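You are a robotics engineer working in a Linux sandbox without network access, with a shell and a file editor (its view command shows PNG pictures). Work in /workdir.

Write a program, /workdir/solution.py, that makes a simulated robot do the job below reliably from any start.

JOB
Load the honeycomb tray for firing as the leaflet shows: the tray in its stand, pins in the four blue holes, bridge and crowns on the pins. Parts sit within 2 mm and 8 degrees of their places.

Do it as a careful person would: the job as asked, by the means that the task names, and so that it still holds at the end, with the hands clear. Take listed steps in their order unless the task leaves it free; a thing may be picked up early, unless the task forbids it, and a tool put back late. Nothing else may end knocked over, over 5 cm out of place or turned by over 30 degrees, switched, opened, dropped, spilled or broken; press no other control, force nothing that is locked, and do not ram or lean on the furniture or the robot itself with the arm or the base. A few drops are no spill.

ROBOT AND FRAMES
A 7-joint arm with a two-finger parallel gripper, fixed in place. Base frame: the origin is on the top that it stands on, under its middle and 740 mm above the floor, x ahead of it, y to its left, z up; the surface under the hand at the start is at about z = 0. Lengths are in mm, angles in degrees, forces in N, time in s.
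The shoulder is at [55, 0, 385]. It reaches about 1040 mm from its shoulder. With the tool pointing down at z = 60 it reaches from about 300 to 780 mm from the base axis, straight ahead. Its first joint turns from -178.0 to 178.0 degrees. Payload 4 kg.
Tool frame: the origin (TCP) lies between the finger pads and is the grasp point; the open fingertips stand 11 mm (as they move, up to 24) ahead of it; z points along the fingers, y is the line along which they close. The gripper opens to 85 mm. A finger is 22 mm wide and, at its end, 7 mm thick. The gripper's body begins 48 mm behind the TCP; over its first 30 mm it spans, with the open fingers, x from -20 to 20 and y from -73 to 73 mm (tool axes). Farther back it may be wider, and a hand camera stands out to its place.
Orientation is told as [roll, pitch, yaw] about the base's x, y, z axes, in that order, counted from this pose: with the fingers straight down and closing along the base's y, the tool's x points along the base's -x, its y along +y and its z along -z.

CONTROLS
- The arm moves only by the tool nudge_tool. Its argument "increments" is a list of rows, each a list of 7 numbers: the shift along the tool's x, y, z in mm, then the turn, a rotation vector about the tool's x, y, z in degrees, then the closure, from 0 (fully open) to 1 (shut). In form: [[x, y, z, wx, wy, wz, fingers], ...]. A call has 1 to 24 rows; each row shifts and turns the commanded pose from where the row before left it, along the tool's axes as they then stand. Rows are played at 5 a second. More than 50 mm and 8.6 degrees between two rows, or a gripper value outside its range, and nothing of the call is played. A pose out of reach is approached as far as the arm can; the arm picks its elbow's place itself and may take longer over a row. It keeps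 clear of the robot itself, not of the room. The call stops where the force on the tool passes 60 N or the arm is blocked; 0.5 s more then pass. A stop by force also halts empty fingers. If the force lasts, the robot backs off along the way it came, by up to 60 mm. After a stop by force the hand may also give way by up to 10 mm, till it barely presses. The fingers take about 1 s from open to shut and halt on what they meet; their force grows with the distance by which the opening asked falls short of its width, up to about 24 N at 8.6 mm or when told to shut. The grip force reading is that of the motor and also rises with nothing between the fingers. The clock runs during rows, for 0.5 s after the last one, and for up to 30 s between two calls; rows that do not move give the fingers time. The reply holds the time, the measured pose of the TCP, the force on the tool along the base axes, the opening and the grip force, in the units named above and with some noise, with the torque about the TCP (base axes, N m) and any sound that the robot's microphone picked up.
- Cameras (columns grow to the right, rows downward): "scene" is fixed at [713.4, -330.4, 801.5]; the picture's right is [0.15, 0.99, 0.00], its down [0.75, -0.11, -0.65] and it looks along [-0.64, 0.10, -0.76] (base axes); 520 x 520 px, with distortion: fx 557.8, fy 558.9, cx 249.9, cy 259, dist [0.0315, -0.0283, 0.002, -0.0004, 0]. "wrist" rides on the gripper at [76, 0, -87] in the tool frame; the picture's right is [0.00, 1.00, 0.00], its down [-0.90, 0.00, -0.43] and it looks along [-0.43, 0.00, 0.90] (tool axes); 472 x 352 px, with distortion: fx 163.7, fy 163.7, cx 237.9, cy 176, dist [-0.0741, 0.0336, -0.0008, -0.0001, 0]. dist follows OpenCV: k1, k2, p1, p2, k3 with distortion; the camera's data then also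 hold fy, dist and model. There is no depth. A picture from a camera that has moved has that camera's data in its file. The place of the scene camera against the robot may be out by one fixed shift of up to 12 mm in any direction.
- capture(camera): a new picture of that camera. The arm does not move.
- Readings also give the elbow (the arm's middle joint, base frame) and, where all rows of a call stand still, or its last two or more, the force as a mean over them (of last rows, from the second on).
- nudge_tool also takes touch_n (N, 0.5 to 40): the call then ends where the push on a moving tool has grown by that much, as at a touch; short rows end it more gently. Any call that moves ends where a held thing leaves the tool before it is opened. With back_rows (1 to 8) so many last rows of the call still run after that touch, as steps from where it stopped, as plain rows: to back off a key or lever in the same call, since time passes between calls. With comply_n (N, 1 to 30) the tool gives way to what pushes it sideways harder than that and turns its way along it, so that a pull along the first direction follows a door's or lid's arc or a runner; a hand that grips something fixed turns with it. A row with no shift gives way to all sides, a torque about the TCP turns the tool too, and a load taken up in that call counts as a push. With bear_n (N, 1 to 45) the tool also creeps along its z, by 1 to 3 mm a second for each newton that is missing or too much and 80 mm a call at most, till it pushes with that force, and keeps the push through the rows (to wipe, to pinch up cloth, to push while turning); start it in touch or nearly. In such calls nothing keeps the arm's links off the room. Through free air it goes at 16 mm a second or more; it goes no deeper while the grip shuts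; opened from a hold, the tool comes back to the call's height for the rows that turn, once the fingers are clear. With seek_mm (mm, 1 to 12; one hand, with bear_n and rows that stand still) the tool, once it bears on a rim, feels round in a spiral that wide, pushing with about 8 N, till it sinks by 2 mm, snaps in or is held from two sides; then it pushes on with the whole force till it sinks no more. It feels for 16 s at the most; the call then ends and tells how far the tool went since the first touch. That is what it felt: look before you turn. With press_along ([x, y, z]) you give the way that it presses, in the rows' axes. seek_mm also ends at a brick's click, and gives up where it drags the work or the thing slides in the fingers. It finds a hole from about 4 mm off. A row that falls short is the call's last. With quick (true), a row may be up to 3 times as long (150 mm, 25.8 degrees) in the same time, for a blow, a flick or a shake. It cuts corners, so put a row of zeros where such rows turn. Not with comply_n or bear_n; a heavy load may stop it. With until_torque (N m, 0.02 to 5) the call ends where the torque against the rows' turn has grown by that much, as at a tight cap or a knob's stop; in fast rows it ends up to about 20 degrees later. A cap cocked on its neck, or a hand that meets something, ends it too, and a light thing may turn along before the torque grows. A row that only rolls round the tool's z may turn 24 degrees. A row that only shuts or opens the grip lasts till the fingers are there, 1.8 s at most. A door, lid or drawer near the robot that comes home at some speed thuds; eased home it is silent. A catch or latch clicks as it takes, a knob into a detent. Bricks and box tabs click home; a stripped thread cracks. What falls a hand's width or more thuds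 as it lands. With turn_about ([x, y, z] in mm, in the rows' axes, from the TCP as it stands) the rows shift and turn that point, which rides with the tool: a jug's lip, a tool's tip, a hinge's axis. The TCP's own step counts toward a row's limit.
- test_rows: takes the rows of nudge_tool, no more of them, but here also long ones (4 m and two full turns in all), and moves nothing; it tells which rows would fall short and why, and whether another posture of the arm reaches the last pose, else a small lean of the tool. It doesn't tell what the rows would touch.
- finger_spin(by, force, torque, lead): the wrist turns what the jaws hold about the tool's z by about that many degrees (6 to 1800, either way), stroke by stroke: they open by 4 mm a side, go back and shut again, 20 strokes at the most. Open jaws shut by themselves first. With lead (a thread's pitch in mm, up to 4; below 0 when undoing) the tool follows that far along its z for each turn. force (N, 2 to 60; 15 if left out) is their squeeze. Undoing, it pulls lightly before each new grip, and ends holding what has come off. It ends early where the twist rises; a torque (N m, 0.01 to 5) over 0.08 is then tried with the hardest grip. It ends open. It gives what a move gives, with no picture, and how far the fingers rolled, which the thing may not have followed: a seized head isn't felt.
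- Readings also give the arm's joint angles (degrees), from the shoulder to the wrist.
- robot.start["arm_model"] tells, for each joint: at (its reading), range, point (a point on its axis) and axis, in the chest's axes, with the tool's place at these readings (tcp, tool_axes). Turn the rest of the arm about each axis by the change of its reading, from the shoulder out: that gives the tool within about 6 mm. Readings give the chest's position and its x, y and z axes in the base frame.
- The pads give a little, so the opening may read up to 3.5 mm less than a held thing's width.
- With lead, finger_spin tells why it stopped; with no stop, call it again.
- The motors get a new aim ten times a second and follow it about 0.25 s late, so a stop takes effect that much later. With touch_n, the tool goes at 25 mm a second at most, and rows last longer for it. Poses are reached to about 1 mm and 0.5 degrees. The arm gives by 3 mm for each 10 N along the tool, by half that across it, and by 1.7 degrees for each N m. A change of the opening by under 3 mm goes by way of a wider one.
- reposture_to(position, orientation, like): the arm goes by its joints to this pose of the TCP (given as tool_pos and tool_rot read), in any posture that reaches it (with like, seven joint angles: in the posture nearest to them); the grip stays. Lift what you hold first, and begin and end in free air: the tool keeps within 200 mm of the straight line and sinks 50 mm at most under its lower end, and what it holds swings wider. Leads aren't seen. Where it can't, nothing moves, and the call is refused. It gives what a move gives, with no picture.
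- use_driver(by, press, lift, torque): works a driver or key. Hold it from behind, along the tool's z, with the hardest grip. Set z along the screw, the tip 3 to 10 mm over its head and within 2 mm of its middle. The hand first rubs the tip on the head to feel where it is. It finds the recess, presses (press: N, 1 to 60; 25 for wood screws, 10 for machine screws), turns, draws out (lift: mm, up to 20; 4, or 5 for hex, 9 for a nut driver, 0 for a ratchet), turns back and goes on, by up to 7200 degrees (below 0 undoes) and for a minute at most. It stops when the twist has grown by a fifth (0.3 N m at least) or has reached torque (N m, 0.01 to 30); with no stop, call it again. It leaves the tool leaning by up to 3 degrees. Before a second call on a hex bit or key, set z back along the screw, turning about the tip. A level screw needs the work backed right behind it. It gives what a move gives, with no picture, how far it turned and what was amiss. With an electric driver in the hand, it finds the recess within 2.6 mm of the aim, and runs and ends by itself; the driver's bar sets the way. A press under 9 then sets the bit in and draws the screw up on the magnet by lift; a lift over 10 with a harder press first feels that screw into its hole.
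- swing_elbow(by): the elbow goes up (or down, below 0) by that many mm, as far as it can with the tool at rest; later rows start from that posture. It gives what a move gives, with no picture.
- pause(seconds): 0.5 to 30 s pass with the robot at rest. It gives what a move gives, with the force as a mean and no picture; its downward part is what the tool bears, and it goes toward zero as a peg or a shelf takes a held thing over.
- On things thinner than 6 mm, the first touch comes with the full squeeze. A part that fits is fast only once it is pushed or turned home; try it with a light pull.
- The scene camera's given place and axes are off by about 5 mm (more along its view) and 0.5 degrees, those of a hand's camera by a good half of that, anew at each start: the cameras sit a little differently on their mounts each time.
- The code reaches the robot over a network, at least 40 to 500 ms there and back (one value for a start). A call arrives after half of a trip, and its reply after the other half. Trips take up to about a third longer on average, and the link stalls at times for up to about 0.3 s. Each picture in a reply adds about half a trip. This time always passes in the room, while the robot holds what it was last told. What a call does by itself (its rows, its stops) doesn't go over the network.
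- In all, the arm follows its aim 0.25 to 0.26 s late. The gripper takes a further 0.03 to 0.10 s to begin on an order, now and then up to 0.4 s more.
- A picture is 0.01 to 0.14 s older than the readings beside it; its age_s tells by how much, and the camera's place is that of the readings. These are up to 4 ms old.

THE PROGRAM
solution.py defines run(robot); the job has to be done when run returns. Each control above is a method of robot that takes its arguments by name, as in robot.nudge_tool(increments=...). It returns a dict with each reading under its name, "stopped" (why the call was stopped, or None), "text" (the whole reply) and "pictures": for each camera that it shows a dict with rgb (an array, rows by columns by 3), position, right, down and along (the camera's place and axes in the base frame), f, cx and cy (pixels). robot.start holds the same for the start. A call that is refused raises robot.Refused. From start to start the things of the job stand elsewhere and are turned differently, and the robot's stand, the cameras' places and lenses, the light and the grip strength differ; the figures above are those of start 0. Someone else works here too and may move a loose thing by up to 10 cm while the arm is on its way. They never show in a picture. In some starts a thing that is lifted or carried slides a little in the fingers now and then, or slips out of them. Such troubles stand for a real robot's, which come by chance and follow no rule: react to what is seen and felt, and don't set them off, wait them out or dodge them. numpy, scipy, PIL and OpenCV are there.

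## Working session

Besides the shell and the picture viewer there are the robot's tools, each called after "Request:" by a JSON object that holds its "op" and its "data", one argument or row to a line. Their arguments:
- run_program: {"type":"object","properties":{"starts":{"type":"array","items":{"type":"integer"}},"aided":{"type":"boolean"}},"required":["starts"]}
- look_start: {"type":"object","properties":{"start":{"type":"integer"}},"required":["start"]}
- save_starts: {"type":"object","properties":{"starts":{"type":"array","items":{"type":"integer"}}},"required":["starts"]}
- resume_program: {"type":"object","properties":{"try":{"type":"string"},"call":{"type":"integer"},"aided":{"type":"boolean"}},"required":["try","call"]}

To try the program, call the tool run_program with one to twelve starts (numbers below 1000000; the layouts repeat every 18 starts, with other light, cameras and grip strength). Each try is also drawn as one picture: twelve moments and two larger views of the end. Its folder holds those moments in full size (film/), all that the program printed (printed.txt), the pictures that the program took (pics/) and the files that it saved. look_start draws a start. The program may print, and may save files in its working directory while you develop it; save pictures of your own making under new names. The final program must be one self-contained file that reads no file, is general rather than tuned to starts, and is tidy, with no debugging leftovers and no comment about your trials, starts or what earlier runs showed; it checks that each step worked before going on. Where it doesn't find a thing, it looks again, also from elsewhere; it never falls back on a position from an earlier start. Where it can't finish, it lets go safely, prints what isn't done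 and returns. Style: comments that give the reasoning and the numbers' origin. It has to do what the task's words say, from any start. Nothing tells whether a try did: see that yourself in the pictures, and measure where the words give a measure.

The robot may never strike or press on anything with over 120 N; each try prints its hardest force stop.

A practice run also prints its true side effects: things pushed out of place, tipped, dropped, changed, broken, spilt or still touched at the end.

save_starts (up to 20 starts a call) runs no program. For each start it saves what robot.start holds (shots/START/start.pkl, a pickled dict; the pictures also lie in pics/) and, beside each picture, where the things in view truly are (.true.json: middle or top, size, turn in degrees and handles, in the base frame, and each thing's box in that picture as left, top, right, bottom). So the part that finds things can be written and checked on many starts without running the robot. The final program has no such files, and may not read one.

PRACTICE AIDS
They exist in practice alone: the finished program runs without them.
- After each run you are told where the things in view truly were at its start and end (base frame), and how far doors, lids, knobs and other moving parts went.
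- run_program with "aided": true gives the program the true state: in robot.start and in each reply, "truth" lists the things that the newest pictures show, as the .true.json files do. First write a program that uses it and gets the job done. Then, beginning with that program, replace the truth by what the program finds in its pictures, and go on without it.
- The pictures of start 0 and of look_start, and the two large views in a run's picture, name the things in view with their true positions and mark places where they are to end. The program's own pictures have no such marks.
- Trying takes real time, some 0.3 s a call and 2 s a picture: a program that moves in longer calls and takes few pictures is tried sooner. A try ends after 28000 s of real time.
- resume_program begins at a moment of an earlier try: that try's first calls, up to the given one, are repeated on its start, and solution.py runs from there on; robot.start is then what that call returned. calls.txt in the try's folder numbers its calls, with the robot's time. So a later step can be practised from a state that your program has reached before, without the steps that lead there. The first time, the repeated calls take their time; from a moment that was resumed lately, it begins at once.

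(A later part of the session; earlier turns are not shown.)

Request:
{"op": "run_program", "data": {
  "starts": [41,42,43,46,47,48,49,50],
  "aided": true
}}

```text
start 41: the program ran to its end; ended at 742 s after 446 calls; force stops 0; side effects: none; picture: runs/066_start41/film.png
truly, at the start (base frame, mm): honeycomb tray middle [26.0, -378.0, 7.0], turned 66.0 degrees; firing pin middle [226.0, -452.0, 20.0], turned -45.0 degrees; firing pin middle [204.0, -430.0, 20.0], turned -45.0 degrees; firing pin middle [181.0, -407.0, 20.0], turned -45.0 degrees; firing pin middle [249.0, -475.0, 20.0], turned -45.0 degrees; unglazed crown middle [57.0, -283.0, 19.0], turned 135.0 degrees; unglazed crown middle [29.0, -254.0, 19.0], turned 135.0 degrees; porcelain bridge middle [85.0, -226.0, 19.0], turned 135.0 degrees; steel tray stand middle [145.0, -322.0, 16.0], turned 135.0 degrees; firing board middle [145.0, -322.0, 10.0], turned 135.0 degrees; folded teal shirt middle [470.0, -652.0, 29.0], turned 136.0 degrees; folded teal shirt middle [467.0, -659.0, 9.0], turned 134.0 degrees
truly, at the end (base frame, mm): honeycomb tray middle [145.0, -322.0, 29.0], turned 135.0 degrees; unglazed crown middle [145.0, -301.0, 51.0], turned 133.0 degrees; unglazed crown middle [167.0, -321.0, 51.0], turned 132.0 degrees; porcelain bridge middle [135.0, -333.0, 51.0], turned 135.0 degrees; steel tray stand middle [145.0, -322.0, 16.0], turned 135.0 degrees; firing board middle [145.0, -322.0, 10.0], turned 135.0 degrees; leaflet middle [-63.0, -513.0, 133.0], turned 138.0 degrees
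Turning a crown by 14 degrees.
Turning a crown by 167 degrees.
Turning a crown by 173 degrees.
Turning a crown by 173 degrees.

start 42: the program ran to its end; ended at 740 s after 431 calls; force stops 0; side effects: none; picture: runs/066_start42/film.png
truly, at the start (base frame, mm): honeycomb tray middle [120.0, -442.0, 10.0], turned -143.0 degrees; firing pin middle [226.0, -453.0, 20.0], turned -45.0 degrees; firing pin middle [204.0, -430.0, 20.0], turned -45.0 degrees; firing pin middle [181.0, -407.0, 20.0], turned -45.0 degrees; firing pin middle [249.0, -475.0, 20.0], turned -45.0 degrees; unglazed crown middle [57.0, -283.0, 19.0], turned 135.0 degrees; unglazed crown middle [28.0, -254.0, 19.0], turned 135.0 degrees; porcelain bridge middle [85.0, -226.0, 19.0], turned 135.0 degrees; steel tray stand middle [145.0, -322.0, 16.0], turned 135.0 degrees; firing board middle [145.0, -322.0, 10.0], turned 135.0 degrees; folded teal shirt middle [470.0, -652.0, 29.0], turned 136.0 degrees; folded teal shirt middle [467.0, -659.0, 9.0], turned 134.0 degrees
truly, at the end (base frame, mm): honeycomb tray middle [145.0, -322.0, 29.0], turned 135.0 degrees; unglazed crown middle [145.0, -300.0, 51.0], turned 134.0 degrees; unglazed crown middle [166.0, -322.0, 51.0], turned 136.0 degrees; porcelain bridge middle [134.0, -332.0, 51.0], turned 135.0 degrees; steel tray stand middle [145.0, -322.0, 16.0], turned 135.0 degrees; firing board middle [145.0, -322.0, 10.0], turned 135.0 degrees; leaflet middle [-65.0, -493.0, 133.0], turned 130.0 degrees
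A step failed: the fingers did not get down round the tray.
Turning a crown by -168 degrees.
Turning a crown by -8 degrees.
Turning a crown by -7 degrees.
Turning a crown by -6 degrees.

start 43: the program ran to its end; ended at 736 s after 432 calls; force stops 0; side effects: none; picture: runs/066_start43/film.png
truly, at the start (base frame, mm): honeycomb tray middle [243.0, -238.0, 7.0], turned -140.0 degrees; firing pin middle [226.0, -452.0, 20.0], turned -45.0 degrees; firing pin middle [204.0, -430.0, 20.0], turned -45.0 degrees; firing pin middle [249.0, -475.0, 20.0], turned -45.0 degrees; unglazed crown middle [57.0, -283.0, 19.0], turned 135.0 degrees; unglazed crown middle [29.0, -254.0, 19.0], turned 135.0 degrees; porcelain bridge middle [85.0, -226.0, 19.0], turned 135.0 degrees; leaflet middle [-47.0, -490.0, 133.0], turned 125.0 degrees; steel tray stand middle [145.0, -322.0, 16.0], turned 135.0 degrees; firing board middle [145.0, -322.0, 10.0], turned 135.0 degrees
truly, at the end (base frame, mm): honeycomb tray middle [145.0, -322.0, 29.0], turned 135.0 degrees; unglazed crown middle [166.0, -322.0, 51.0], turned 136.0 degrees; unglazed crown middle [146.0, -300.0, 51.0], turned 134.0 degrees; porcelain bridge middle [134.0, -332.0, 51.0], turned 135.0 degrees; steel tray stand middle [145.0, -322.0, 16.0], turned 135.0 degrees; firing board middle [145.0, -322.0, 10.0], turned 135.0 degrees; leaflet middle [-47.0, -490.0, 133.0], turned 125.0 degrees
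Turning a crown by 169 degrees.
Turning a crown by 174 degrees.
Turning a crown by 172 degrees.
Turning a crown by -5 degrees.

start 46: the program ran to its end; ended at 852 s after 486 calls; force stops 0; side effects: none; picture: runs/066_start46/film.png
truly, at the start (base frame, mm): honeycomb tray middle [325.0, -257.0, 7.0], turned -12.0 degrees; firing pin middle [226.0, -452.0, 20.0], turned -45.0 degrees; firing pin middle [204.0, -430.0, 20.0], turned -45.0 degrees; firing pin middle [249.0, -475.0, 20.0], turned -45.0 degrees; unglazed crown middle [57.0, -283.0, 19.0], turned 135.0 degrees; porcelain bridge middle [85.0, -226.0, 19.0], turned 135.0 degrees
truly, at the end (base frame, mm): honeycomb tray middle [145.0, -321.0, 29.0], turned 135.0 degrees; unglazed crown middle [146.0, -300.0, 51.0], turned 133.0 degrees; unglazed crown middle [167.0, -321.0, 51.0], turned 136.0 degrees; porcelain bridge middle [134.0, -332.0, 51.0], turned 135.0 degrees; steel tray stand middle [145.0, -322.0, 16.0], turned 135.0 degrees; firing board middle [145.0, -322.0, 10.0], turned 135.0 degrees; leaflet middle [-58.0, -527.0, 133.0], turned 134.0 degrees
A step failed: it slipped out of the fingers.
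Turning a crown by 12 degrees.
Turning a crown by 167 degrees.
Turning a crown by -169 degrees.
Turning a crown by -165 degrees.

start 47: the program ran to its end; ended at 687 s after 431 calls; force stops 0; side effects: none; picture: runs/066_start47/film.png
truly, at the start (base frame, mm): honeycomb tray middle [182.0, -480.0, 11.0], turned 63.0 degrees; firing pin middle [226.0, -453.0, 20.0], turned -45.0 degrees; firing pin middle [204.0, -430.0, 20.0], turned -45.0 degrees; firing pin middle [181.0, -407.0, 20.0], turned -45.0 degrees; firing pin middle [249.0, -475.0, 20.0], turned -45.0 degrees; unglazed crown middle [57.0, -283.0, 19.0], turned 135.0 degrees; unglazed crown middle [28.0, -254.0, 19.0], turned 135.0 degrees; porcelain bridge middle [85.0, -226.0, 19.0], turned 135.0 degrees; folded teal shirt middle [470.0, -652.0, 29.0], turned 136.0 degrees; folded teal shirt middle [467.0, -659.0, 9.0], turned 134.0 degrees; steel tray stand middle [145.0, -322.0, 16.0], turned 135.0 degrees; firing board middle [145.0, -322.0, 10.0], turned 135.0 degrees
truly, at the end (base frame, mm): honeycomb tray middle [145.0, -322.0, 29.0], turned 135.0 degrees; firing pin middle [142.0, -339.0, 40.0], turned -45.0 degrees; firing pin middle [167.0, -321.0, 40.0], turned -63.0 degrees; unglazed crown middle [146.0, -300.0, 51.0], turned 134.0 degrees; unglazed crown middle [167.0, -322.0, 51.0], turned 134.0 degrees; porcelain bridge middle [135.0, -332.0, 51.0], turned 135.0 degrees; steel tray stand middle [145.0, -322.0, 16.0], turned 135.0 degrees; firing board middle [145.0, -322.0, 10.0], turned 135.0 degrees; leaflet middle [-90.0, -453.0, 133.0], turned 128.0 degrees
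Turning a crown by -7 degrees.
Turning a crown by -170 degrees.
Turning a crown by 175 degrees.
Turning a crown by 14 degrees.

start 48: the program ran to its end; ended at 640 s after 404 calls; force stops 0; side effects: none; picture: runs/066_start48/film.png
truly, at the start (base frame, mm): honeycomb tray middle [315.0, -470.0, 10.0], turned 30.0 degrees; firing pin middle [226.0, -452.0, 20.0], turned -45.0 degrees; unglazed crown middle [57.0, -283.0, 19.0], turned 135.0 degrees; unglazed crown middle [29.0, -254.0, 19.0], turned 135.0 degrees; porcelain bridge middle [85.0, -226.0, 19.0], turned 135.0 degrees
truly, at the end (base frame, mm): honeycomb tray middle [145.0, -322.0, 29.0], turned 135.0 degrees; unglazed crown middle [145.0, -300.0, 51.0], turned 136.0 degrees; unglazed crown middle [167.0, -322.0, 51.0], turned 134.0 degrees; porcelain bridge middle [135.0, -332.0, 51.0], turned 135.0 degrees; steel tray stand middle [145.0, -322.0, 16.0], turned 135.0 degrees; firing board middle [145.0, -322.0, 10.0], turned 135.0 degrees; leaflet middle [-115.0, -450.0, 133.0], turned 144.0 degrees
Turning a crown by -7 degrees.
Turning a crown by 7 degrees.
Turning a crown by -170 degrees.
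Turning a crown by -8 degrees.

start 49: the program ran to its end; ended at 703 s after 424 calls; force stops 0; side effects: none; picture: runs/066_start49/film.png
truly, at the start (base frame, mm): honeycomb tray middle [314.0, -361.0, 11.0], turned -176.0 degrees; firing pin middle [226.0, -452.0, 20.0], turned -45.0 degrees; firing pin middle [204.0, -430.0, 20.0], turned -45.0 degrees; firing pin middle [181.0, -407.0, 20.0], turned -45.0 degrees; firing pin middle [249.0, -475.0, 20.0], turned -45.0 degrees; unglazed crown middle [57.0, -283.0, 19.0], turned 135.0 degrees; unglazed crown middle [29.0, -254.0, 19.0], turned 135.0 degrees; porcelain bridge middle [85.0, -226.0, 19.0], turned 135.0 degrees; leaflet middle [-86.0, -459.0, 133.0], turned 128.0 degrees; steel tray stand middle [145.0, -322.0, 16.0], turned 135.0 degrees; firing board middle [145.0, -322.0, 10.0], turned 135.0 degrees
truly, at the end (base frame, mm): honeycomb tray middle [145.0, -322.0, 29.0], turned 135.0 degrees; unglazed crown middle [145.0, -301.0, 51.0], turned 133.0 degrees; unglazed crown middle [167.0, -322.0, 51.0], turned 135.0 degrees; porcelain bridge middle [135.0, -332.0, 51.0], turned 135.0 degrees; steel tray stand middle [145.0, -322.0, 16.0], turned 135.0 degrees; firing board middle [145.0, -322.0, 10.0], turned 135.0 degrees; leaflet middle [-86.0, -459.0, 133.0], turned 128.0 degrees
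Turning a crown by -12 degrees.
Turning a crown by 9 degrees.
Turning a crown by 14 degrees.
Turning a crown by 12 degrees.
Turning a crown by 4 degrees.

start 50: the program ran to its end; ended at 859 s after 348 calls; force stops 0; side effects: none; picture: runs/066_start50/film.png
truly, at the start (base frame, mm): honeycomb tray middle [322.0, -314.0, 7.0], turned 106.0 degrees; firing pin middle [226.0, -452.0, 20.0], turned -45.0 degrees; firing pin middle [204.0, -430.0, 20.0], turned -45.0 degrees; firing pin middle [181.0, -407.0, 20.0], turned -45.0 degrees; firing pin middle [249.0, -475.0, 20.0], turned -45.0 degrees; unglazed crown middle [57.0, -283.0, 19.0], turned 135.0 degrees; unglazed crown middle [29.0, -254.0, 19.0], turned 135.0 degrees; porcelain bridge middle [85.0, -226.0, 19.0], turned 135.0 degrees; steel tray stand middle [145.0, -322.0, 16.0], turned 135.0 degrees; folded teal shirt middle [470.0, -652.0, 29.0], turned 136.0 degrees; firing board middle [145.0, -322.0, 10.0], turned 135.0 degrees; folded teal shirt middle [467.0, -659.0, 9.0], turned 134.0 degrees
truly, at the end (base frame, mm): honeycomb tray middle [270.0, -414.0, 13.0], turned 137.0 degrees; firing pin middle [269.0, -393.0, 24.0], turned -44.0 degrees; firing pin middle [266.0, -431.0, 24.0], turned -48.0 degrees; firing pin middle [253.0, -419.0, 24.0], turned -40.0 degrees; firing pin middle [249.0, -475.0, 20.0], turned -45.0 degrees; unglazed crown middle [57.0, -283.0, 19.0], turned 135.0 degrees; unglazed crown middle [29.0, -254.0, 19.0], turned 135.0 degrees; porcelain bridge middle [85.0, -226.0, 19.0], turned 135.0 degrees; steel tray stand middle [145.0, -322.0, 16.0], turned 135.0 degrees; firing board middle [145.0, -322.0, 10.0], turned 135.0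 degrees; leaflet middle [-20.0, -547.0, 133.0], turned 135.0 degrees; folded teal shirt middle [470.0, -652.0, 29.0], turned 136.0 degrees; folded teal shirt middle [467.0, -659.0, 9.0], turned 134.0 degrees
A step failed: a pin did not go into its place.
A step failed: the tray is no longer where it was.
A step failed: the tray is no longer where it was.
A step failed: the tray is no longer where it was.
A step failed: the tray is no longer where it was.
A step failed: the tray is no longer where it was.
A step failed: the tray is no longer where it was.
A step failed: the tray is no longer where it was.
A step failed: the tray is no longer where it was.
A step failed: the tray is no longer where it was.
A step failed: the tray is no longer where it was.
A step failed: the tray is no longer where it was.
A step failed: the tray is no longer where it was.
Stopped: the tray is no longer where it was. Not in place: tray, pin, pin, bridge, crown, crown.
```

```bash
cd /workdir && grep -n -v '^   mount' runs/066_start50/say.txt | cut -c1-260 | head -70
```

```text
1:board [-533.41 483.30 6.00] 69.00 0.35
2:board [150.53 -320.15 6.00] 135.00 0.63
3:board [150.53 -318.73 6.00] 135.00 0.71
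4:leaflet [[-46.00 181.00 -6.00] 135.00]
5:tray? wrist [325.11 -312.00 16.00] 0.70
10:seated? None 0.20
11:   pocket [[145.48 -321.90 24.70] 135.19 [0.82 1.00 -0.05 0.06]]
12:   pocket [[145.01 -321.57 24.70] 135.17 [0.81 1.00 -0.10 0.10]]
13:holders [pin [[-85.94 34.76 32.00] [-118.02 34.72 32.00] [-149.81 34.70 32.00] [-182.15 33.97 32.00]]] [crown [[90.12 34.81 18.50] [130.57 34.80 18.50]]] [bridge [[110.90 -25.66 18.50]]]
14:grasp [0 0] 9.70
16:tray gripped 55.90 31.70 [0.01 0.18 0.03] [-0.50 0.20 0.40]
17:in hand [-0.06 0.16 9.23] [0.11 -0.25 9.32]
18:tray down [-0.02 0.11 2.18] [0.50 -0.20 0.50]
23:seated? [0.02 -0.13 -0.36] 0.28
24:inspect [0.00 0.00 0.00 0.00] [0.17 -0.02 0.00] -0.09 0.08
25:pin [-85.91 34.22 32.00] [0.37 0.40 -0.00] 0.00
26:gripped 4.90 29.60 [0.85 -0.39 33.00] [-0.40 0.40 -0.30] [[-44.00 1]]
27:over [0.33 0.07 3.07]
28:down [0.33 -0.03 -7.63] [-0.40 -0.10 0.20] 4.90
29:inspect [1.00 0.00 0.00 0.00] [0.59 -0.17 0.00] -0.54 0.11
30:pin [-117.94 34.25 32.00] [0.28 0.39 0.00] 0.00
31:gripped 4.60 28.80 [-0.54 -0.32 33.20] [0.10 -0.50 -0.40] [[-45.00 0]]
32:over [-0.14 -0.03 3.26]
33:down [0.06 0.07 -7.74] [0.00 0.80 1.30] 4.60
34:inspect [1.00 1.00 0.00 0.00] [1.01 -0.16 0.00] -0.65 0.11
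35:pin [-150.19 34.21 32.00] [0.62 0.08 0.00] 0.00
36:gripped 4.80 29.50 [-0.02 -0.29 33.40] [0.40 -1.20 0.50] [[-45.00 0]]
37:over [0.19 -0.15 5.35]
38:down [0.35 0.10 3.65] [0.00 0.20 0.30] 3.70
39:  ! 124  the tool went since the first touch: [-1.3, -0.1, 1.9]
40:seek [-1.32 -0.33 5.46] [0.50 -2.00 3.30] 3.30
41:   laid [-0.52 -0.73 18.20] [0.20 0.40 1.60]
42:RETRY a pin did not go into its place [269.00 -392.70 58.60] [-137.67 -37.69 58.60]
43:RETRY the tray is no longer where it was [81.00 -279.70 109.20] [75.17 15.34 109.20]
44:   no sighting
45:tray? wrist [271.75 -414.89 16.00] 0.58
50:seated? [-153.12 -21.95 -16.34] 0.24
51:   pocket [[145.30 -321.57 24.70] 134.89 [0.82 1.00 0.05 0.06]]
52:   pocket [[145.06 -321.40 24.70] 135.01 [0.76 0.90 -0.05 0.05]]
53:grasp [0 0] 9.70
54:   no sighting
55:RETRY the tray is no longer where it was [269.40 -413.00 95.60] [-152.31 -23.62 95.60]
59:   no sighting
60:seated? [-153.20 -22.93 -16.69] 0.27
61:   pocket [[144.91 -321.31 24.70] 134.96 [0.82 1.00 0.09 0.10]]
62:   pocket [[145.08 -321.46 24.70] 134.89 [0.79 1.00 0.01 0.11]]
63:grasp [270 0] 9.40
64:   no sighting
65:RETRY the tray is no longer where it was [270.30 -411.80 95.40] [-152.10 -25.10 95.40]
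69:   no sighting
70:seated? [-153.36 -23.03 -16.76] 0.37
71:   pocket [[145.13 -321.66 24.70] 135.02 [0.81 1.00 0.05 0.06]]
72:   pocket [[145.13 -321.32 24.70] 134.98 [0.82 1.00 -0.01 0.10]]
73:grasp [90 0] 8.80
74:   no sighting
75:RETRY the tray is no longer where it was [270.10 -413.80 95.10] [-153.37 -23.55 95.10]
76:   no sighting
77:tray? wrist [271.51 -414.77 16.00] 0.57
81:   no sighting
82:seated? [-153.21 -22.80 -16.84] 0.38
83:   pocket [[145.16 -321.20 24.70] 135.07 [0.82 1.00 0.14 0.07]]
84:   pocket [[145.13 -321.46 24.70] 134.88 [0.73 0.85 -0.00 0.10]]
85:grasp [0 8] -0.70
86:   no sighting
87:RETRY the tray is no longer where it was [272.40 -416.10 94.70] [-156.62 -23.55 94.70]
92:seated? [-153.34 -22.73 -16.89] 0.27
93:   pocket [[145.22 -321.57 24.70] 134.98 [0.82 1.00 0.07 0.08]]
94:   pocket [[145.63 -321.21 24.70] 135.00 [0.83 1.00 0.11 0.09]]
95:grasp [270 8] -0.99
96:   no sighting
```

View /workdir/runs/066_start50/film.png

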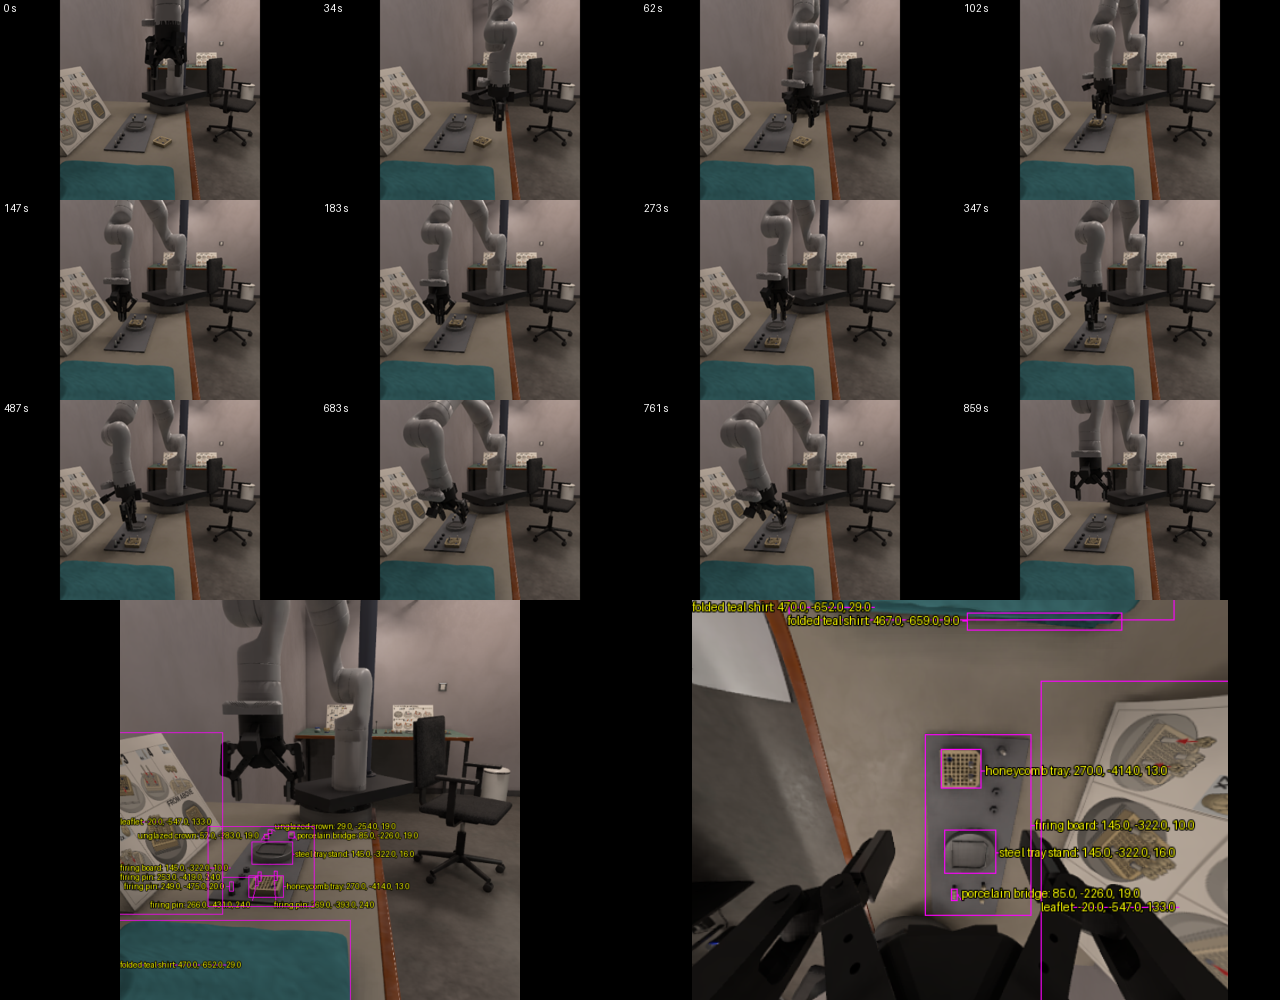

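```bash
cd /workdir && ls && ls dev && cat dev/build.sh && wc -l dev/p*.py && cat dev/p0.py
```

```text
dev
dev_bak1
dev_bak2
dev_bak3
dev_bak4
dev_bak5
dev_bak6
dev_bak7
dev_bak8
final_v2.py
final_v3.py
final_v4.py
final_v5.py
pics
runs
shots
solution.py
start0
b2.sh
b3.sh
b4.sh
base0.py
brief.sh
build.sh
collect.py
dbg.py
force.sh
lib.py
mont.py
n_find.py
p0.py
p1.py
p2.py
p3.py
plot.py
t_130.py
t_130b.py
t_131.py
t_arm.py
t_bias.py
t_coarse.py
t_cr.py
t_cyaw.py
t_dark.py
t_fallen.py
t_find.py
t_groove.py
t_groove2.py
t_groove3.py
t_groove4.py
t_groove5.py
t_groove_data.py
t_j.py
t_leaf.py
t_m.py
t_new.py
t_new2.py
t_nov.py
t_pin.py
t_pose.py
t_pose2.py
t_seek.py
t_sight.py
t_small.py
t_state.py
t_steps.py
t_stray.py
t_trace.py
t_track.py
t_via.py
t_way.py
v0.py
x_data.py
x_drop.py
x_force.py
x_gauge.py
x_leaflet.py
x_lean.py
x_lie.py
x_lift.py
x_miss.py
x_near.py
x_push.py
x_table.py
x_touch.py
x_twist.py
x_twist2.py
#!/bin/bash
# build.sh [final]
cd /workdir
if [ "$1" = final ]; then cat dev/p0.py dev/p1.py dev/p2.py dev/p3.py | grep -v '#DBG' > solution.py
else cat dev/p0.py dev/p1.py dev/p2.py dev/dbg.py dev/p3.py > solution.py; fi
python3 -m py_compile solution.py && wc -l solution.py; rm -rf __pycache__
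   11 dev/p0.py
  231 dev/p1.py
  523 dev/p2.py
  859 dev/p3.py
   17 dev/plot.py
 1641 total
"""Loads the honeycomb tray for firing, in the leaflet's order: the tray into its stand, a pin into
each of the four blue holes, the bridge on the close pair of pins, a crown on each of the others.

The fits are tighter than the cameras' mounting errors, so the hand camera is first calibrated on
the tray's grid of holes, and every part is then measured from close above. After each step the
tray is inspected, and the first thing that it lacks is done next. A part that has slipped out of
the fingers is searched for, brought to a clear spot, stood up and loaded from there. Last, each
crown's turn on its pin is measured, and put right if need be.

Lengths are in mm, angles in degrees, forces in N; positions are in the base frame unless said.
"""
```

```bash
cd /workdir && sed -n 1,420p dev/p3.py
```

```text
# ---------------------------------------------------------------- the job

# Spheres (x, y, z, radius) round the gripper, the camera and the wrist; 20 mm will do round a finger.
BODY = np.array([[0, 48, -58, 30], [0, -48, -58, 30], [0, 0, -110, 50], [78, 0, -97, 34],
                 [0, 0, -200, 60], [0, 0, -300, 70]], float)
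CARRY = 95.0            # height of the TCP between places: a held pin clears the loaded tray by 6 mm
CLOSE = 185.0           # height of the camera for close pictures, which puts the TCP just above CARRY
STRIPS = (0, -105, 105, -210)   # along the board, the middles of the strips that one close picture covers
FLAT = 70.0             # the lean at which the gripper's 75 mm body still clears the board by 10 mm
TRIES = 12              # steps in a row without progress; one fallen part may take half of them
# A tooth finds its pin from about 1.1 mm off. These offsets, two rings round the aim, cover 3 mm.
TOOTH_SEARCH = [radius * heading(angle) for radius, angles in (
    (0.0, [0]), (1.3, [0, 180, 120, 300, 240, 60]), (2.4, range(15, 360, 45))) for angle in angles]


class Job:
    def __init__(self, robot):
        self.robot, self.hand = robot, Hand(robot)
        self.nominal = self.tool.inverse().times(camera_of(robot.start["pictures"]["wrist"]))
        self.mount, self.groups = self.nominal, []      # the camera's calibration, and what gave it
        self.leaflet = self.board = self.tray = self.seat = None
        self.holders = {PIN: [], CROWN: [], BRIDGE: []}  # where the small parts were found
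        self.handled = []                               # where the fingers have gone for them
        self.tray_grasps = []                           # where the tray lay, and the grasp tried there
        self.before = {}                                # by strip, a picture with no fallen part in it
        self.seated, self.missing = False, list(LOADS)

    @property
    def tool(self):
        return Frame(self.hand.pos, self.hand.axes)

    # ------------------------------------------------------------ moving and looking

    def leaflet_gap(self, points):
        """How far each point is before the leaflet, above it, or past its ends, known to 12 mm."""
        if not self.leaflet:
            return np.full(len(points), np.inf)
        x, y, _ = self.leaflet.inner(points).T
        return np.max([-y, points[:, 2] - LEAFLET_TOP, abs(x) - LEAFLET_HALF - 12], 0)

    def margin(self, pos, axes, opening=FULL_OPENING):
        """The least of the hand's distances, in mm or degrees, from the leaflet and from the
        arm's limits. The last joint turns about 150 degrees either way with ease."""
        hull = np.vstack([[0, opening / 2, 0, 20], [0, -opening / 2, 0, 20], BODY])
        gaps = self.leaflet_gap(Frame(pos, axes).outer(hull[:, :3])) - hull[:, 3]
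        return min(gaps.min(), self.hand.room(pos, axes), 150 - abs(self.hand.twist(pos, axes)))

    def is_in_sight(self, view, points):
        """Whether the points lie neither behind nor under the leaflet, give or take 8 mm. What seems
        to lie there is only drawn on it."""
        if not self.leaflet:
            return True
        eye, (x, y, _) = self.leaflet.inner(view.camera.pos), np.moveaxis(self.leaflet.inner(points), -1, 0)
        crossing = x + (eye[0] - x) * y / np.maximum(y - eye[1], 1)
        return (y < 8) | (np.minimum(abs(x), abs(crossing)) > LEAFLET_HALF + 8)

    def gap(self, points, floor):
        """The least level distance from the points to anything that stands over 2 mm above this floor."""
        things = [(self.hand.shoulder, 110.0), (self.seat.pos - UP * TRAY_THICK, STAND_RADIUS)]
        for pin in self.holders[PIN]:
            things += [(pin.pos, PIN.width / 2), (pin.pos - UP * PIN_STANDS, SOCKET_RADIUS)]
        if floor != POST_FLOOR:         # there a tooth is to be taken from its post
            things += [(tooth.pos, kind.length / 2) for kind in (CROWN, BRIDGE) for tooth in self.holders[kind]]
        if self.seated:
            things += [(point, 11.0) for point in self.tray.outer(grid(28.5, 19.0)).reshape(-1, 3)]
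            things += [(self.tray.outer(BLUE_HOLES[hole] + UP * PIN_STANDS), kind.width / 2)
                       for kind, holes in LOADS if (kind, holes) not in self.missing for hole in holes]
        gaps = [np.linalg.norm((points - top)[..., :2], axis=-1).min() - radius
                for top, radius in things if top[2] > floor + 2]
        # The board is higher than a pin that lies beside it; the tray is tall enough to be gripped there.
        if self.seated and floor < BOARD_TOP:
            gaps.append(self.off_board(points).min())
        return min(gaps)

    def finger_gap(self, places, axes, widths, floor):
        """The gap round fingers whose tips come to these places and close between these two widths.
        Low things only matter to their thin ends."""
        gaps = []
        for height, thick in ((0, FINGER_END), (3.5, FINGER_THICK)):
            across = np.linspace(min(widths) / 2, max(widths) / 2 + thick, 9)
            hull = [[x, y, 0] for x in np.linspace(-FINGER_HALF, FINGER_HALF, 9) for y in np.r_[across, -across]]
            gaps.append(self.gap(np.reshape(places, (-1, 1, 3)) + hull @ axes.T, floor + height))
        return min(gaps)

    def off_board(self, points):
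        """How far the points are outside the board's outline; below 0 inside it."""
        return (abs(self.board.inner(points)[..., :2]) - BOARD_HALF).max(-1)

    def is_clear(self, poses):
        """Whether the way through the poses is no tighter than its two ends."""
        frame = self.tool
        needed = min(0, self.margin(*poses[-1]), self.margin(frame.pos, frame.axes)) - 5
        for row in self.hand.rows_to(poses, 30.0):
            frame = frame.moved(row[:3], row[3:])
            if self.margin(frame.pos, frame.axes) < needed:
                return False
        return True

    def travel(self, pos, axes):
        """To this pose, but no lower than CARRY: straight if that is clear, else by way of the
        board's middle, where the hand has room to turn if it is upright."""
        hand = self.hand
        hand.rise(CARRY)
        if self.board and not hand.holding and hand.is_contorted():
            # A move by the joints may sink by 50 mm and swing the hand about, so it is made up high.
            hand.rise(2 * CARRY)
            hand.straighten(np.array([*self.board.pos[:2], 2.5 * CARRY]))
        pos = np.array([*pos[:2], max(pos[2], CARRY)])
        way = [(pos, axes)]
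        if self.board and not self.is_clear(way):
            hub = np.array([*self.board.pos[:2], max(pos[2], hand.pos[2], 130)])
            way = [(hub, tool_axes(split_axes(end)[0])) for end in (hand.axes, axes)] + way
        hand.move(*way)

    def view(self, camera="wrist"):
        picture = self.robot.capture(camera=camera)["pictures"][camera]
        if camera == "scene":
            return View(picture)
        LOG.append((sys._getframe(2 if sys._getframe(1).f_code.co_name == "look" else 1).f_code.co_name, picture, dict(self.hand.state, call=len(CALLS), truth=CALLS[-1][2].get("truth")), self.mount.pos, self.mount.axes))  #DBG
        return View(picture, self.tool.times(self.mount), self.tool)

    def look(self, over, height, yaw, lean=0.0):
        """A picture with the camera over this place, the hand as near this yaw and lean as is clear.
        As a last resort, close to the robot, the camera stands farther out."""
        def pose(change, more, out):
            axes = tool_axes(yaw + change, lean + more)
            eye = np.array([*over[:2], height + 1.5 * more]) - out * heading(self.hand.easy_yaw(over))
            return eye - axes @ self.mount.pos, axes

        def worth(choice):
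            return 100 * min(self.margin(*pose(*choice)), 5) - abs(choice[0]) - 5 * choice[1] - 10 * choice[2]

        pos, axes = pose(*max(itertools.product(range(-180, 180, 15), (0, 10, 20), (0, 40, 80, 120)), key=worth))
        self.travel(pos, axes)
        if pos[2] < CARRY - 5:
            self.hand.move((pos, axes))
        return self.view()

    def easy(self, frame):
        """Of the two ways along the frame's x, the one that suits the last joint."""
        yaw = self.hand.easy_yaw(frame.pos)
        return yaw + wrap(frame.yaw - yaw, 180.0)

    # ------------------------------------------------------------ finding things

    def far_views(self):
        """The fixed camera's picture, then pictures from above the leaflet's height, round the robot."""
        hand = self.hand
        hand.move((hand.pos + UP * max(0, LEAFLET_TOP + 45 - hand.pos[2]), hand.axes))
        yield self.view("scene")
        start = bearing(hand.pos - hand.shoulder)
        for change in (0, 35, 70, 35, 0, -35, -70):
            yield self.look(hand.shoulder + 500 * heading(start + change), 420, start + change + 180)

    def find_board(self):
        """Roughly from afar, then with the leaflet from above. The whole board scores 0.55 to 0.8."""
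        for view in self.far_views():
            camera = view.camera
            aim = camera.pos - camera.axes[:, 2] * camera.pos[2] / camera.axes[2, 2]
            rough, score = find_board(view, aim, 450.0, range(0, 180, 3), 5.0)
            say("board", rough.pos, rough.yaw, score)  #DBG
            if score < 0.45 or np.linalg.norm(rough.pos) > 700:
                continue
            yaw = self.easy(rough)
            view = self.look(rough.pos - 100 * heading(yaw), 410, yaw)
            # The arm may have hidden one end of the board, so allow for half its length.
            board, score = find_board(view, rough.pos, (420.0, 130.0), yaw + np.arange(-5, 5.1, 0.5), 2.0)
            say("board", board.pos, board.yaw, score)  #DBG
            if score > 0.45:
                self.board, self.leaflet = board, find_leaflet(view, board)
                for along in (0, -200):
                    self.leaflet = self.leaflet or find_leaflet(
                        self.look(board.outer([along, 0, 0]), 410, yaw), board)
                say("leaflet", self.leaflet and (board.inner(self.leaflet.pos), self.leaflet.yaw))  #DBG
                return
        raise Trouble("the firing board was not found")

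    def sight(self, view, plane, half):
        """Looks for the tray in a close picture. Each sighting also improves the camera's
        calibration; one that disagrees with the last ones means that the tray has moved."""
        sighting = sight_tray(view, plane, half)
        if sighting is None:
            say("   no sighting")  #DBG
            return False
        agrees = bool(self.groups) and np.linalg.norm(sighting.tray.pos - self.groups[-1][-1].tray.pos) < 14
        if agrees:
            groups = self.groups[:-1] + [self.groups[-1] + [sighting]]
            mount, tray, agrees = calibrate(self.nominal, groups)
        if not agrees:
            groups = [group for group in self.groups if len(group) > 1] + [[sighting]]
            mount, tray, _ = calibrate(self.nominal, groups)
        self.groups, self.mount, self.tray = groups, mount, tray
        say("   mount", [len(g) for g in groups], self.mount.pos, turn_of(self.nominal.axes.T @ self.mount.axes), "tray",  #DBG
            self.tray.pos, self.tray.yaw, tilt_to(self.tray.axes[:, 2]))  #DBG
        return True

    def study_tray(self, around):
        """Sights the tray from above and from three sides: turning the hand shows where the
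        camera sits beside the tool's axis, leaning it shows where along it."""
        easy = self.hand.easy_yaw(around)
        if not self.sight(self.look(around - 40 * heading(easy), CLOSE + 20, easy), Frame.level(around), 110.0):
            return False
        for change, lean, back in ((100, 0, 0), (-100, 0, 0), (0, 25, 110)):
            over = self.tray.pos - back * heading(easy + change)
            self.sight(self.look(over, CLOSE - lean, easy + change, lean), self.tray, 70.0)
        return len(self.groups[-1]) >= 3

    def find_tray(self):
        """Where it was last, else anywhere in reach. From afar the tray scores 0.55 to 0.85, other
        things about 0.3."""
        def allowed(points):
            return (np.linalg.norm(points, axis=-1) < 760) & self.is_in_sight(view, points)

        if self.tray and self.study_tray(self.tray.pos):
            return
        for x, y in ((-100, 0), (-200, -120), (50, -120), (-200, 80)):
            over = self.board.outer([x, y, 0])
            for camera in ("wrist", "scene"):
                view = self.look(over, 410, self.board.yaw) if camera == "wrist" else self.view(camera)
                around, likeness = spot_tray(view, self.board.outer([-60, 0, 0]), 340.0, allowed)
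                say("tray?", camera, around, likeness)  #DBG
                if likeness > 0.4 and self.study_tray(around):
                    return
        raise Trouble("the tray was not found")

    def find_seat(self):
        """Where the tray's top belongs: the mean of two sights of the stand's pocket, which is
        looked for in the board's middle first and then along it."""
        for along in (0, -60, 60, -120, 120):
            guess, found = Frame.level([*self.board.outer([along, 0, 0])[:2], POCKET_MID], self.board.yaw), []
            for change in (0, 90, -60):
                pocket = fit_pocket(self.look(guess.pos, CLOSE, self.board.yaw + change), guess)
                say("   pocket", pocket and (pocket.pos, pocket.yaw, np.array(pocket.info)))  #DBG
                if pocket is None and not found and change:
                    break
                for other in found if pocket else []:
                    if np.linalg.norm(pocket.pos - other.pos) < 2 and abs(wrap(pocket.yaw - other.yaw)) < 2:
                        middle = (pocket.pos + other.pos)[:2] / 2
                        return Frame.level([*middle, POCKET_FLOOR + TRAY_THICK],
                                           other.yaw + wrap(pocket.yaw - other.yaw) / 2)
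                if pocket:
                    guess, found = pocket, found + [pocket]
        raise Trouble("the stand's pocket was not found")

    def find_holders(self):
        """Scans the board, on both sides of the stand, for the small parts in their holders, and
        scans it again from other places if any is lacking."""
        for along in (110, -105, -165, 80, 130, -75, -135):
            over = self.board.outer([along, 0, 0])
            view = self.look(over, CLOSE, self.board.yaw)
            teeth, tops = (Frame.level([*over[:2], z], self.board.yaw) for z in (TOOTH_RIM + TOOTH_HIGH / 2, PIN_TOP))
            found = [(kind, part) for kind in (BRIDGE, CROWN) for part in find_on_board(view, teeth, (70, 65), kind)]
            found += [(PIN, Frame.level(top)) for top in find_pin_tops(view, tops, (50, 65))]
            for kind, part in found:
                taken = [other.pos for parts in self.holders.values() for other in parts]
                if (all(np.linalg.norm((part.pos - other)[:2]) > 15 for other in taken)
                        and np.linalg.norm((part.pos - self.seat.pos)[:2]) > STAND_RADIUS + 10
                        and self.off_board(part.pos) < -8):
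                    self.holders[kind].append(part)
            if all(len(parts) >= sum(k is kind for k, _ in LOADS) for kind, parts in self.holders.items()):
                break
        say("holders", *[(k.name, [BF.inner(p.pos) for p in parts]) for k, parts in self.holders.items()])  #DBG

    # ------------------------------------------------------------ the tray

    def tray_grasp(self, failed):
        """The tool's pose in the tray's frame: of four sides and a few leans, the one that keeps
        farthest from limits, pins and the stand, both where the tray lies and at its seat. A side
        that has failed at this place loses 8 mm of its claim, and that very grasp 3 mm more."""
        fingers = np.array([[x, y, 0] for x in (-FINGER_HALF, 0, FINGER_HALF) for y in (-41, -33, 33, 41)])

        def grasp(quarter, lean):
            # The fingers' lowest corner stays 3 mm above the tray's underside.
            axes, depth = tool_axes(quarter, lean), TRAY_THICK - 3 - FINGER_HALF * abs(np.sin(np.radians(lean)))
            return Frame(-UP * depth - axes @ fingertip(2 * TRAY_HALF), axes)

        def worth(choice):
            here, there = (frame.times(grasp(*choice)) for frame in (self.tray, self.seat))
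            least = min(self.margin(here.pos, here.axes), self.margin(there.pos, there.axes),
                        self.gap(here.outer(fingers), self.tray.pos[2] - TRAY_THICK))
            penalty = sum(8 * (other[0] == choice[0]) + 3 * (other == choice) for other in failed)
            return min(least, 10) - 0.3 * abs(choice[1]) - abs(self.hand.twist(there.pos, there.axes)) / 100 - penalty

        choice = max(itertools.product((0, 90, 180, 270), range(-32, 25, 8)), key=worth)
        say("grasp", choice, worth(choice))  #DBG
        self.tray_grasps.append((self.tray.pos, choice))
        return grasp(*choice)

    def carry_tray(self, goal):
        """To the goal, by the shortest way that does not lead over pins or porcelain."""
        fragile = np.array([part.pos[:2] for parts in self.holders.values() for part in parts]).reshape(-1, 2)
        start = self.hand.pos

        def cost(via):
            total = 0.0
            for a, b in ((start, via), (via, goal.pos)):
                gaps = np.linalg.norm(np.linspace(a, b, 20)[:, None, :2] - fragile, axis=2).min(1, initial=48)
                total += np.linalg.norm(b - a) * (1 + (48 - gaps).mean() / 4)
            return total

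        vias = [np.array([*p[:2], goal.pos[2]]) for p in self.board.outer(grid((260, 160), 20)).reshape(-1, 3)]
        tilt = split_axes(goal.axes)[1]
        twist = (self.hand.twist(start, self.hand.axes) + self.hand.twist(goal.pos, goal.axes)) / 2
        for via in sorted(vias + [(start + goal.pos) / 2], key=cost)[:40]:
            way = [(via, turn(tilt) @ tool_axes(self.hand.easy_yaw(via) + twist)), (goal.pos, goal.axes)]
            if self.is_clear(way):
                return self.hand.move(*way, step=20.0)
        self.travel(goal.pos, goal.axes)

    def is_in_pocket(self):
        """Only in the pocket does the tray lie level at this height, and its cut corners let it in
        only one way round. On the pocket's wall it would be 5 mm higher, or tilted by 5 degrees."""
        off, tilt = self.tray.pos[2] - POCKET_FLOOR - TRAY_THICK, np.linalg.norm(tilt_to(self.tray.axes[:, 2]))
        say("seated?", self.seat and self.seat.inner(self.tray.pos), tilt)  #DBG
        return abs(off) < 2 and tilt < 2.5

    def move_tray(self):
        """Takes the tray, which has just been sighted, and lowers it into the pocket."""
        failed = [choice for place, choice in self.tray_grasps if np.linalg.norm(place - self.tray.pos) < 4]
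        hand, grasp = self.hand, self.tray_grasp(failed)
        goal = self.tray.times(grasp)
        hand.open(2 * TRAY_HALF + 12)
        self.travel(goal.pos, goal.axes)
        # Someone may have moved it meanwhile: look from over it, and again with the fingers round it.
        if not self.sight(self.view(), self.tray, 70.0) or len(self.groups[-1]) == 1:
            raise Retry("the tray is no longer where it was")
        goal = self.tray.times(grasp)
        hand.settle(np.zeros(3), goal.pos, goal.axes, 1.0)
        if not hand.lower(goal.pos[2] + 14, 4.0) and hand.pos[2] < goal.pos[2] + 17:
            hand.lower(goal.pos[2])
        if hand.pos[2] > goal.pos[2] + 3:
            raise Retry("the fingers did not get down round the tray")
        # A steeply leant camera may not resolve the holes; at a second try the grip's width has to do.
        between = sight_tray(self.view(), self.tray, 45.0)
        tray = between.tray if between else self.tray
        if not (between or failed) or np.linalg.norm(tray.pos - self.tray.pos) > 4:
            raise Retry("the tray is not seen between the fingers")
        hand.take(2 * TRAY_HALF, 16)
        in_hand = self.tool.inverse().times(tray)
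        say("tray gripped", hand.width, hand.state["finger_force"], hand.pos - goal.pos, hand.state["contact_force"])  #DBG

        # Carried with its underside 12 mm above the pins; it may slide, so it is measured on arrival.
        goal = self.seat.moved(UP * (PIN_TOP + 12 - POCKET_FLOOR)).times(in_hand.inverse())
        try:
            hand.lift(goal.pos[2])
            self.carry_tray(goal)
        finally:
            self.tray = self.tool.times(in_hand)        # if it slips out, the search begins here
        held = sight_tray(self.view(), self.tray, 45.0)
        if held:
            say("in hand", in_hand.pos, self.tool.inverse().times(held.tray).pos)  #DBG
            in_hand = self.tool.inverse().times(held.tray)
        goal, underside = self.seat.times(in_hand.inverse()), in_hand.outer(-UP * TRAY_THICK)
        hand.settle(underside, self.seat.pos, goal.axes, 1.0)
        hand.lower(goal.pos[2] + 8, 4.0)
        # The pocket is 5 mm deep with 0.7 mm of play. The fingertips meet its wall with the tray
        # 3 mm in, and it sinks the rest when they open.
        for miss in ((0, 0), (0.7, 0), (-0.7, 0), (0, 0.7), (0, -0.7)):
            hand.rise(goal.pos[2] + 8)
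            hand.settle(underside, self.seat.outer([*miss, 0]), goal.axes, 0.4)
            hand.lower(goal.pos[2] - 4)
            say("tray down", self.tool.times(in_hand).pos - self.seat.pos, hand.state["contact_force"])  #DBG
            if hand.pos[2] < goal.pos[2] + 3.6:
                break
        hand.open(2 * TRAY_HALF + 12)
        self.tray = self.tool.times(in_hand)

    def load_tray(self):
        self.find_tray()
        if not self.is_in_pocket():
            # A tray that lies on the stand hides the pocket; then the last sight of it has to do.
            if not (self.seat and self.tray.pos[2] > BOARD_TOP + TRAY_THICK + 3
                    and np.linalg.norm((self.tray.pos - self.seat.pos)[:2]) < STAND_RADIUS + TRAY_HALF):
                self.seat = self.find_seat()
            if np.linalg.norm((self.seat.pos - self.board.pos)[:2]) < 12:
                # A stand in the board's middle, seen from close by, shows the board's place better.
                self.board = Frame.level([*self.seat.pos[:2], BOARD_TOP],
                                         self.board.yaw + wrap(self.seat.yaw - self.board.yaw, 90.0))
            if not any(self.holders.values()):
                self.find_holders()
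            self.move_tray()
            self.find_tray()
            if not self.is_in_pocket():
                raise Retry("the tray does not sit in the pocket")
        self.tray = self.seat = Frame.level(self.tray.pos, self.tray.yaw)
        self.before = {along: self.look_at_strip(along) for along in STRIPS}
        self.seated = True

    # ------------------------------------------------------------ handling small parts

    def reach(self, tip, aim, axes, early):
        """Brings this point of the fingertips down to the aim, or until they touch no more than
        'early' above it; True if they have touched."""
        hand, goal = self.hand, aim - axes @ tip
        self.travel(goal, axes)
        if hand.lower(goal[2] + 26, 5.0):
            raise Retry("the hand met something above the part")
        hand.settle(tip, aim, axes, 0.7)
        touched = hand.lower(goal[2], 2.0)
        if touched: say("   floor at", BF.inner(self.tool.outer(tip)), hand.state["contact_force"])  #DBG
        if touched and hand.pos[2] > goal[2] + early:
            raise Retry("the fingers met something on their way to the part")
        return touched

    def pick(self, point, aim, axes, width, squeeze, offset=0.0, slack=1.2, early=2.5):
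        """Grips with the fingertips, at this offset from their middle, at the aim, and lifts. Gives
        the part's point in the tool's frame, where the fingers have centred it between them."""
        hand = self.hand
        hand.open(width + 8)
        # The fingers lengthen as they close, so they come off the floor first. Not so at a lying pin:
        # its axis is only 2.4 mm up, and they would ride over it.
        if self.reach(fingertip(width, offset), aim, axes, early) and width > PIN.width:
            hand.shift(UP, 1.0)
        hand.take(width, squeeze, slack)
        in_hand = self.tool.inner(point)
        say("gripped", hand.width, hand.state["finger_force"], in_hand, hand.state["contact_force"], [(t["yaw"], t["tilt"]) for t in hand.state.get("truth") or [] if np.linalg.norm((point - t["centre"])[:2]) < 3])  #DBG
        # A tooth that the fingers have canted by a degree or two binds on its post.
        hand.lift(CARRY, 12 if self.floor_at(point) == POST_FLOOR else 4)
```

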